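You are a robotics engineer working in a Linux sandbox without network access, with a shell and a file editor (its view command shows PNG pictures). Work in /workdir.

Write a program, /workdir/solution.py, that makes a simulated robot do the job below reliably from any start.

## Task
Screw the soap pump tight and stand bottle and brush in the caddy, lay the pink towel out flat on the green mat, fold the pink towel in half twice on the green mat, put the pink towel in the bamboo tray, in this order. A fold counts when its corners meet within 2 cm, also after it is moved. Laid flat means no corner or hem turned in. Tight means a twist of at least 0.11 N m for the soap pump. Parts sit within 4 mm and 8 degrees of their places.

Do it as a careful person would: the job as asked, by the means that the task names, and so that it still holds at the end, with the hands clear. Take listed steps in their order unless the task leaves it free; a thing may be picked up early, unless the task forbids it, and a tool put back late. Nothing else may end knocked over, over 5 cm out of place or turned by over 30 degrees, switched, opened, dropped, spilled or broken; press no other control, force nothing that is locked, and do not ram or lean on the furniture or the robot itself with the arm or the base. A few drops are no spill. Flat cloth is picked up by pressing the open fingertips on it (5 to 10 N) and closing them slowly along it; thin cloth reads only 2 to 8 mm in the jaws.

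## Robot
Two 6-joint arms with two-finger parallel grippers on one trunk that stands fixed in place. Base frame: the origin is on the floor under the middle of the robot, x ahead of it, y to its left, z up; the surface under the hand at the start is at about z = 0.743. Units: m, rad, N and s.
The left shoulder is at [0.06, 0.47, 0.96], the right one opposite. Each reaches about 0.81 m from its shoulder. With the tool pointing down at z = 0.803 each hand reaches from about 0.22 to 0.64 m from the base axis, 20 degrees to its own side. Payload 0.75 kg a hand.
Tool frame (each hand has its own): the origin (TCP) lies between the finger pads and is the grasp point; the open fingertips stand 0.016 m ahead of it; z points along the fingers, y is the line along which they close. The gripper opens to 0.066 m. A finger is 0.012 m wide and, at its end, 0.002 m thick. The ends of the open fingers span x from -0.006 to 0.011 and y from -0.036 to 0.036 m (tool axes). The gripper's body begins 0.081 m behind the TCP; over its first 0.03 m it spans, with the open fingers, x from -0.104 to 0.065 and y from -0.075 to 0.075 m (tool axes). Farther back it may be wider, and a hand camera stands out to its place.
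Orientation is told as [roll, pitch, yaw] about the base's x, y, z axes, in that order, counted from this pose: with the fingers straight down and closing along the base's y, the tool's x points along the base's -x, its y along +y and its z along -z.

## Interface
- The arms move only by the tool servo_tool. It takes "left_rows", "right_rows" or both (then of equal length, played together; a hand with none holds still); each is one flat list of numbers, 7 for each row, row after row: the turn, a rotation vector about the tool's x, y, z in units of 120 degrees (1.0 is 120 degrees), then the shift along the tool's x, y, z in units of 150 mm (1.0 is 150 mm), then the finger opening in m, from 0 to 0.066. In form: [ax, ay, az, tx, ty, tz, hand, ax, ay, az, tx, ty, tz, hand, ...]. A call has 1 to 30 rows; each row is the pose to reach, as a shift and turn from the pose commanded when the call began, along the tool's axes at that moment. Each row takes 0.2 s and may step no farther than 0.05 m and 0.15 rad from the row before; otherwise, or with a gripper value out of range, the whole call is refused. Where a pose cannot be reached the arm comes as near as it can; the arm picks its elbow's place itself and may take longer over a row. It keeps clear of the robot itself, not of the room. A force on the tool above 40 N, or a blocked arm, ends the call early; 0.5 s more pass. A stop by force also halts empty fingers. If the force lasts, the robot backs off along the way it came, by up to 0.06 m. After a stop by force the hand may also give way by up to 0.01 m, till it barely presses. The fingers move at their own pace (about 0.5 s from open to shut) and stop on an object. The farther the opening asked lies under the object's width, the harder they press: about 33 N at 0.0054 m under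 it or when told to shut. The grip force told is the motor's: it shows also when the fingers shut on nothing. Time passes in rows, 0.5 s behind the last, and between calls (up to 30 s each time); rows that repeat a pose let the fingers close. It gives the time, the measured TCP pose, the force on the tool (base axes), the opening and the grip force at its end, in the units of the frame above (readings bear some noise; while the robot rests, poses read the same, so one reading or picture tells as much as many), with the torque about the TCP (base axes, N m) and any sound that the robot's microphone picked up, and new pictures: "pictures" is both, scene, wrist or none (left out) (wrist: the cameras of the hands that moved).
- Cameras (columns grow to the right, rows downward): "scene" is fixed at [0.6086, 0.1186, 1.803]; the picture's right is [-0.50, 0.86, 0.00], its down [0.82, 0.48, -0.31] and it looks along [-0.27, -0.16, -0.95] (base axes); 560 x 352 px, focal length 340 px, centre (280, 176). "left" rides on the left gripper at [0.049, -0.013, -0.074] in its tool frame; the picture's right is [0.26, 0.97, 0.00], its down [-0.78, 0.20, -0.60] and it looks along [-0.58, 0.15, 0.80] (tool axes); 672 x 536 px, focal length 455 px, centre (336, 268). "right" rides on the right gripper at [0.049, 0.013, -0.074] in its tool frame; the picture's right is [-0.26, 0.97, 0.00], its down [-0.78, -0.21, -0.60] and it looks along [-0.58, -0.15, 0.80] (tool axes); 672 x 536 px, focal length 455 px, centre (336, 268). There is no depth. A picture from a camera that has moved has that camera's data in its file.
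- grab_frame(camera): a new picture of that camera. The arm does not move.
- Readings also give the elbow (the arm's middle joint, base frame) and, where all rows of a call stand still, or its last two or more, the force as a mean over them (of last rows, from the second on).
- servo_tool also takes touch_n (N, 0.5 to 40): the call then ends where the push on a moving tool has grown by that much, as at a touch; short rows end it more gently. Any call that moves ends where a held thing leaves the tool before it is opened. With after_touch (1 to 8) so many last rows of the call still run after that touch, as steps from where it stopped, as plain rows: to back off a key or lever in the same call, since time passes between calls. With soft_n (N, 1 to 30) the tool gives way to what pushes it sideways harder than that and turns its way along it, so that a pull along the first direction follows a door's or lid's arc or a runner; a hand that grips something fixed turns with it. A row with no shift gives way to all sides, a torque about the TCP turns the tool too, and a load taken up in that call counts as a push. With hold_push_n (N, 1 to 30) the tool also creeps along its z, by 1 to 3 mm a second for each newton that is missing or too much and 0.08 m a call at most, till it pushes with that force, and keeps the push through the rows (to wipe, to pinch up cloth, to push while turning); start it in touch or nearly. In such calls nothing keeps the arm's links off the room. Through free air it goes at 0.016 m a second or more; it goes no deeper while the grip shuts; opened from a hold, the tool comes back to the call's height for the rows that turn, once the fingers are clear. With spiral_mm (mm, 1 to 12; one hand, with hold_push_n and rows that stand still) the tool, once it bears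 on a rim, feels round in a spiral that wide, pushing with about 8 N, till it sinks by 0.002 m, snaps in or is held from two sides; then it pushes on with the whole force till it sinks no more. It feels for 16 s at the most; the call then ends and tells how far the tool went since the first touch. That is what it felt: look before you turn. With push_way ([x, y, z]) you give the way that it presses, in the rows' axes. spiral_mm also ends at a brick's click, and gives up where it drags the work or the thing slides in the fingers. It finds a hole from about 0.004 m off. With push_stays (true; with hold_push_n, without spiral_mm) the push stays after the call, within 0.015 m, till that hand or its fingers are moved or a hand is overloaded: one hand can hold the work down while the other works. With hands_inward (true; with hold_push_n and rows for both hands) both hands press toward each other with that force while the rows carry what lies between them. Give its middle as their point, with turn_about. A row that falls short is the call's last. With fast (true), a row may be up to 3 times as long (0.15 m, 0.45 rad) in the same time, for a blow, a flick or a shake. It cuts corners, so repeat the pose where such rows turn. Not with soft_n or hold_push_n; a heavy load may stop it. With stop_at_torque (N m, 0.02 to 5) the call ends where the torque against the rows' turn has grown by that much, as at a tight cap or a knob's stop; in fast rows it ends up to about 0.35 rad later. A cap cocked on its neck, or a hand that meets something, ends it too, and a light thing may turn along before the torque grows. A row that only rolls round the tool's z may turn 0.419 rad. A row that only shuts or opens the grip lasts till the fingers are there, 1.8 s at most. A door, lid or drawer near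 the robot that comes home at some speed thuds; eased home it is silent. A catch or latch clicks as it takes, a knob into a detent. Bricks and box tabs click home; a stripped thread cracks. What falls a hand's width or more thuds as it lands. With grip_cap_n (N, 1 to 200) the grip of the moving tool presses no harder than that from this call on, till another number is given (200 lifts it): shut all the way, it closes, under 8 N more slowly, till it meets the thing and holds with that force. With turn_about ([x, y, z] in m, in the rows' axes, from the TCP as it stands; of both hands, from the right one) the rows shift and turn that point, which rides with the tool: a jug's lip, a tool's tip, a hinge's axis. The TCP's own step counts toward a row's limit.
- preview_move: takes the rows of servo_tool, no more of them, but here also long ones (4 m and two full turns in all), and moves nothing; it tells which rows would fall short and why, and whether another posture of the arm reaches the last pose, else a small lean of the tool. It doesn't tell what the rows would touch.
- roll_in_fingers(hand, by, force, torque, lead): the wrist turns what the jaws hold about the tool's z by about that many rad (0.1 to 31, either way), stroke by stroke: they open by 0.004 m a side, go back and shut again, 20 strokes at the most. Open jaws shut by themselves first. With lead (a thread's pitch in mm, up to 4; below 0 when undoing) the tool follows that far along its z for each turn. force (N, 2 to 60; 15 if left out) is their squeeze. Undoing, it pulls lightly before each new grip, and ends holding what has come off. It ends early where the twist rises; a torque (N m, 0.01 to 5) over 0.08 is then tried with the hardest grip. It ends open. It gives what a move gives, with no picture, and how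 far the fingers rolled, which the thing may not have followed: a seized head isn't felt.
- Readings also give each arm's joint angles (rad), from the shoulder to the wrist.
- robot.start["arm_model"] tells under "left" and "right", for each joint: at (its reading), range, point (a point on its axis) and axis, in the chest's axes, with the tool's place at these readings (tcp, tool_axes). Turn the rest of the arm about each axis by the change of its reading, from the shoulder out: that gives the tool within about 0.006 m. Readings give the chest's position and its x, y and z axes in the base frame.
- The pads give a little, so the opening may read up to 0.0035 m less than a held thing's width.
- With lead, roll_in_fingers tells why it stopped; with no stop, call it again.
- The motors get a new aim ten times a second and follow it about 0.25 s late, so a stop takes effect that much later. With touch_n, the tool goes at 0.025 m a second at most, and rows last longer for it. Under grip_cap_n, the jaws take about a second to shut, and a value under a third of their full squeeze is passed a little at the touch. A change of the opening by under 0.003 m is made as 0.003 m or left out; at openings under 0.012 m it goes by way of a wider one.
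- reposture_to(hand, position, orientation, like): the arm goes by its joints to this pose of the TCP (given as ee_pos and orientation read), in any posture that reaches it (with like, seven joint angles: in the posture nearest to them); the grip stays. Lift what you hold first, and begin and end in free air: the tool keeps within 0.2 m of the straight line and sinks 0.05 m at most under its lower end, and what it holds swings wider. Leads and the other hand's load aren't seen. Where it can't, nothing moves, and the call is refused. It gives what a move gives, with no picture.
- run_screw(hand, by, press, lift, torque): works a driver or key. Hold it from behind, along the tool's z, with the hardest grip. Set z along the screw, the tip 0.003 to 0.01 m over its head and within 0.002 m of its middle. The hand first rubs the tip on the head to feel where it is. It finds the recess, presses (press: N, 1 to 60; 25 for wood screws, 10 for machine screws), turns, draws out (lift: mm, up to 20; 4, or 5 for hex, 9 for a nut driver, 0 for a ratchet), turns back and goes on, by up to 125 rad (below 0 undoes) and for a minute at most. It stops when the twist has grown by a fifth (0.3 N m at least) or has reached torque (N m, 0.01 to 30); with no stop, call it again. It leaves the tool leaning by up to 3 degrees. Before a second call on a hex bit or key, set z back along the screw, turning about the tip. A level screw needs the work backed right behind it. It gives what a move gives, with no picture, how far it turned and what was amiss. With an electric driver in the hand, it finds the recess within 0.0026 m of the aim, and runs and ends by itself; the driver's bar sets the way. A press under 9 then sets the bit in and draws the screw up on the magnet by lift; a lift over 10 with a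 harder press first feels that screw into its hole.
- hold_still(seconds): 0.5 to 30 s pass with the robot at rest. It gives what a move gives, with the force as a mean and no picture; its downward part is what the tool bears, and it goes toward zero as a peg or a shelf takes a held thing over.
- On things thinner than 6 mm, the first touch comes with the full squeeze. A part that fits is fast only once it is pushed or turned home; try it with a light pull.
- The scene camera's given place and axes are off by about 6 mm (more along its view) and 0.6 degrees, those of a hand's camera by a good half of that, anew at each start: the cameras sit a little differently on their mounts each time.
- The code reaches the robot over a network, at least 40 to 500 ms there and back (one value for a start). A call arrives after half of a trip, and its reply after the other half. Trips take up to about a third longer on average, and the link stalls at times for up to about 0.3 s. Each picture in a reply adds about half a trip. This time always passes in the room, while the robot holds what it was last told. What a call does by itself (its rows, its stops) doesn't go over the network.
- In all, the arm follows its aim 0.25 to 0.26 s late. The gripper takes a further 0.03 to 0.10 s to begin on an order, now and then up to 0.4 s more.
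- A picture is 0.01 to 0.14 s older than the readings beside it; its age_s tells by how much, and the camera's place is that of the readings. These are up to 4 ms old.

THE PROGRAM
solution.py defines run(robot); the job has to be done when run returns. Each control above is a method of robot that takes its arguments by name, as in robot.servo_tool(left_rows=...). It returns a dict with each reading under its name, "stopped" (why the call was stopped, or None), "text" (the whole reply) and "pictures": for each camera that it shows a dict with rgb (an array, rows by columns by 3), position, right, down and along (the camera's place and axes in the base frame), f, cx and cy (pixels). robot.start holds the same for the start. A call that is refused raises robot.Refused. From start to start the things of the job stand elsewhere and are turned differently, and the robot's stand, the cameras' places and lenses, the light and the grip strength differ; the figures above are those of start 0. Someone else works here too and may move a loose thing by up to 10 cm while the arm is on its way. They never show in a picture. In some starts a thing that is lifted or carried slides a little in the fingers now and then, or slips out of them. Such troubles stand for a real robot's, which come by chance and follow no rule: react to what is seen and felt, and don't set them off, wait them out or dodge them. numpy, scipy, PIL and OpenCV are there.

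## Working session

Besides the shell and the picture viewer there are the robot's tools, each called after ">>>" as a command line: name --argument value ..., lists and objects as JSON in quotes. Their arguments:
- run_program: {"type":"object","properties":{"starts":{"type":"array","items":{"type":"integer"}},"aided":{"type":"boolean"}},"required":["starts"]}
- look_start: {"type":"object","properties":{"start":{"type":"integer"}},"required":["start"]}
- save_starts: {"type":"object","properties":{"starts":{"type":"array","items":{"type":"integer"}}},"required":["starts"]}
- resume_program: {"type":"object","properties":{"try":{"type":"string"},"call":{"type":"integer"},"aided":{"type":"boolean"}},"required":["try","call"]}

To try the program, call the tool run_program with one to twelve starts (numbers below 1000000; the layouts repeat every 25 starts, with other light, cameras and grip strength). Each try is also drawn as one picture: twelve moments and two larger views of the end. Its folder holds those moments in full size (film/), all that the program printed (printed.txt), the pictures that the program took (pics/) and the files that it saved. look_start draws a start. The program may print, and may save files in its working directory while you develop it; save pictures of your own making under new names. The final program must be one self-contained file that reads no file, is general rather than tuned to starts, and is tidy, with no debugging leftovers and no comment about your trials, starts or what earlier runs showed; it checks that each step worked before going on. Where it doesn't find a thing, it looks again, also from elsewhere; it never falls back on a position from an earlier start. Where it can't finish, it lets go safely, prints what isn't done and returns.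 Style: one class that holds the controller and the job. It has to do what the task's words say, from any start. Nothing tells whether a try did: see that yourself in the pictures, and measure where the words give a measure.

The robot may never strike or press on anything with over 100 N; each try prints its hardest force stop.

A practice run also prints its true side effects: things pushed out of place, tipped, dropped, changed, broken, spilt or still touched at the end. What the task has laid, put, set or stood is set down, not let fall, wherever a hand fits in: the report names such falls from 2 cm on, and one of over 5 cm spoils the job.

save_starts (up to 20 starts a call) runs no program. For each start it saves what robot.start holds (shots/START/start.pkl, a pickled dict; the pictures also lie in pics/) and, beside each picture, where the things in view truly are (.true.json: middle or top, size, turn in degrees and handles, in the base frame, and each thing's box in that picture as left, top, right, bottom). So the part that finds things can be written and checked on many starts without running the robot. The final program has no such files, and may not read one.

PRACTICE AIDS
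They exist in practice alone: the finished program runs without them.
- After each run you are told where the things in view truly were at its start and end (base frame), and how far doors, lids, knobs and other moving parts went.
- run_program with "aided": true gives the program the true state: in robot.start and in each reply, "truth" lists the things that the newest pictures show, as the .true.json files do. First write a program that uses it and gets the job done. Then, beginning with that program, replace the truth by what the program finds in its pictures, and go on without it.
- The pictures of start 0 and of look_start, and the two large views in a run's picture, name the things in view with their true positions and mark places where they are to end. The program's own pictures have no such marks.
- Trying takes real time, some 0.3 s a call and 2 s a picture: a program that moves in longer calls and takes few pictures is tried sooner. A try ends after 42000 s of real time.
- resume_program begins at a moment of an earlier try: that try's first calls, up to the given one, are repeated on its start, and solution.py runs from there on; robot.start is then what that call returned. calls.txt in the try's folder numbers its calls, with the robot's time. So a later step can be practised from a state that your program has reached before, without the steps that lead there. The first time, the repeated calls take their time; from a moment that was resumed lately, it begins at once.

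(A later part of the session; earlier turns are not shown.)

View /workdir/dev/m1.png

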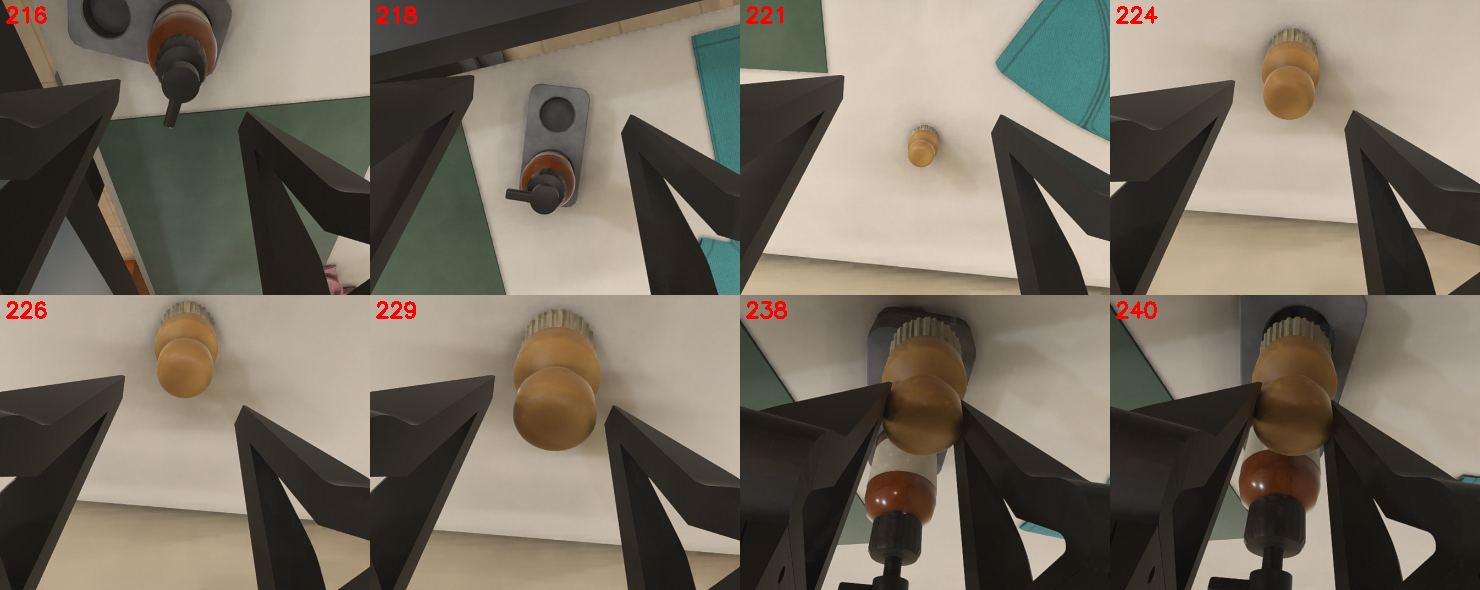

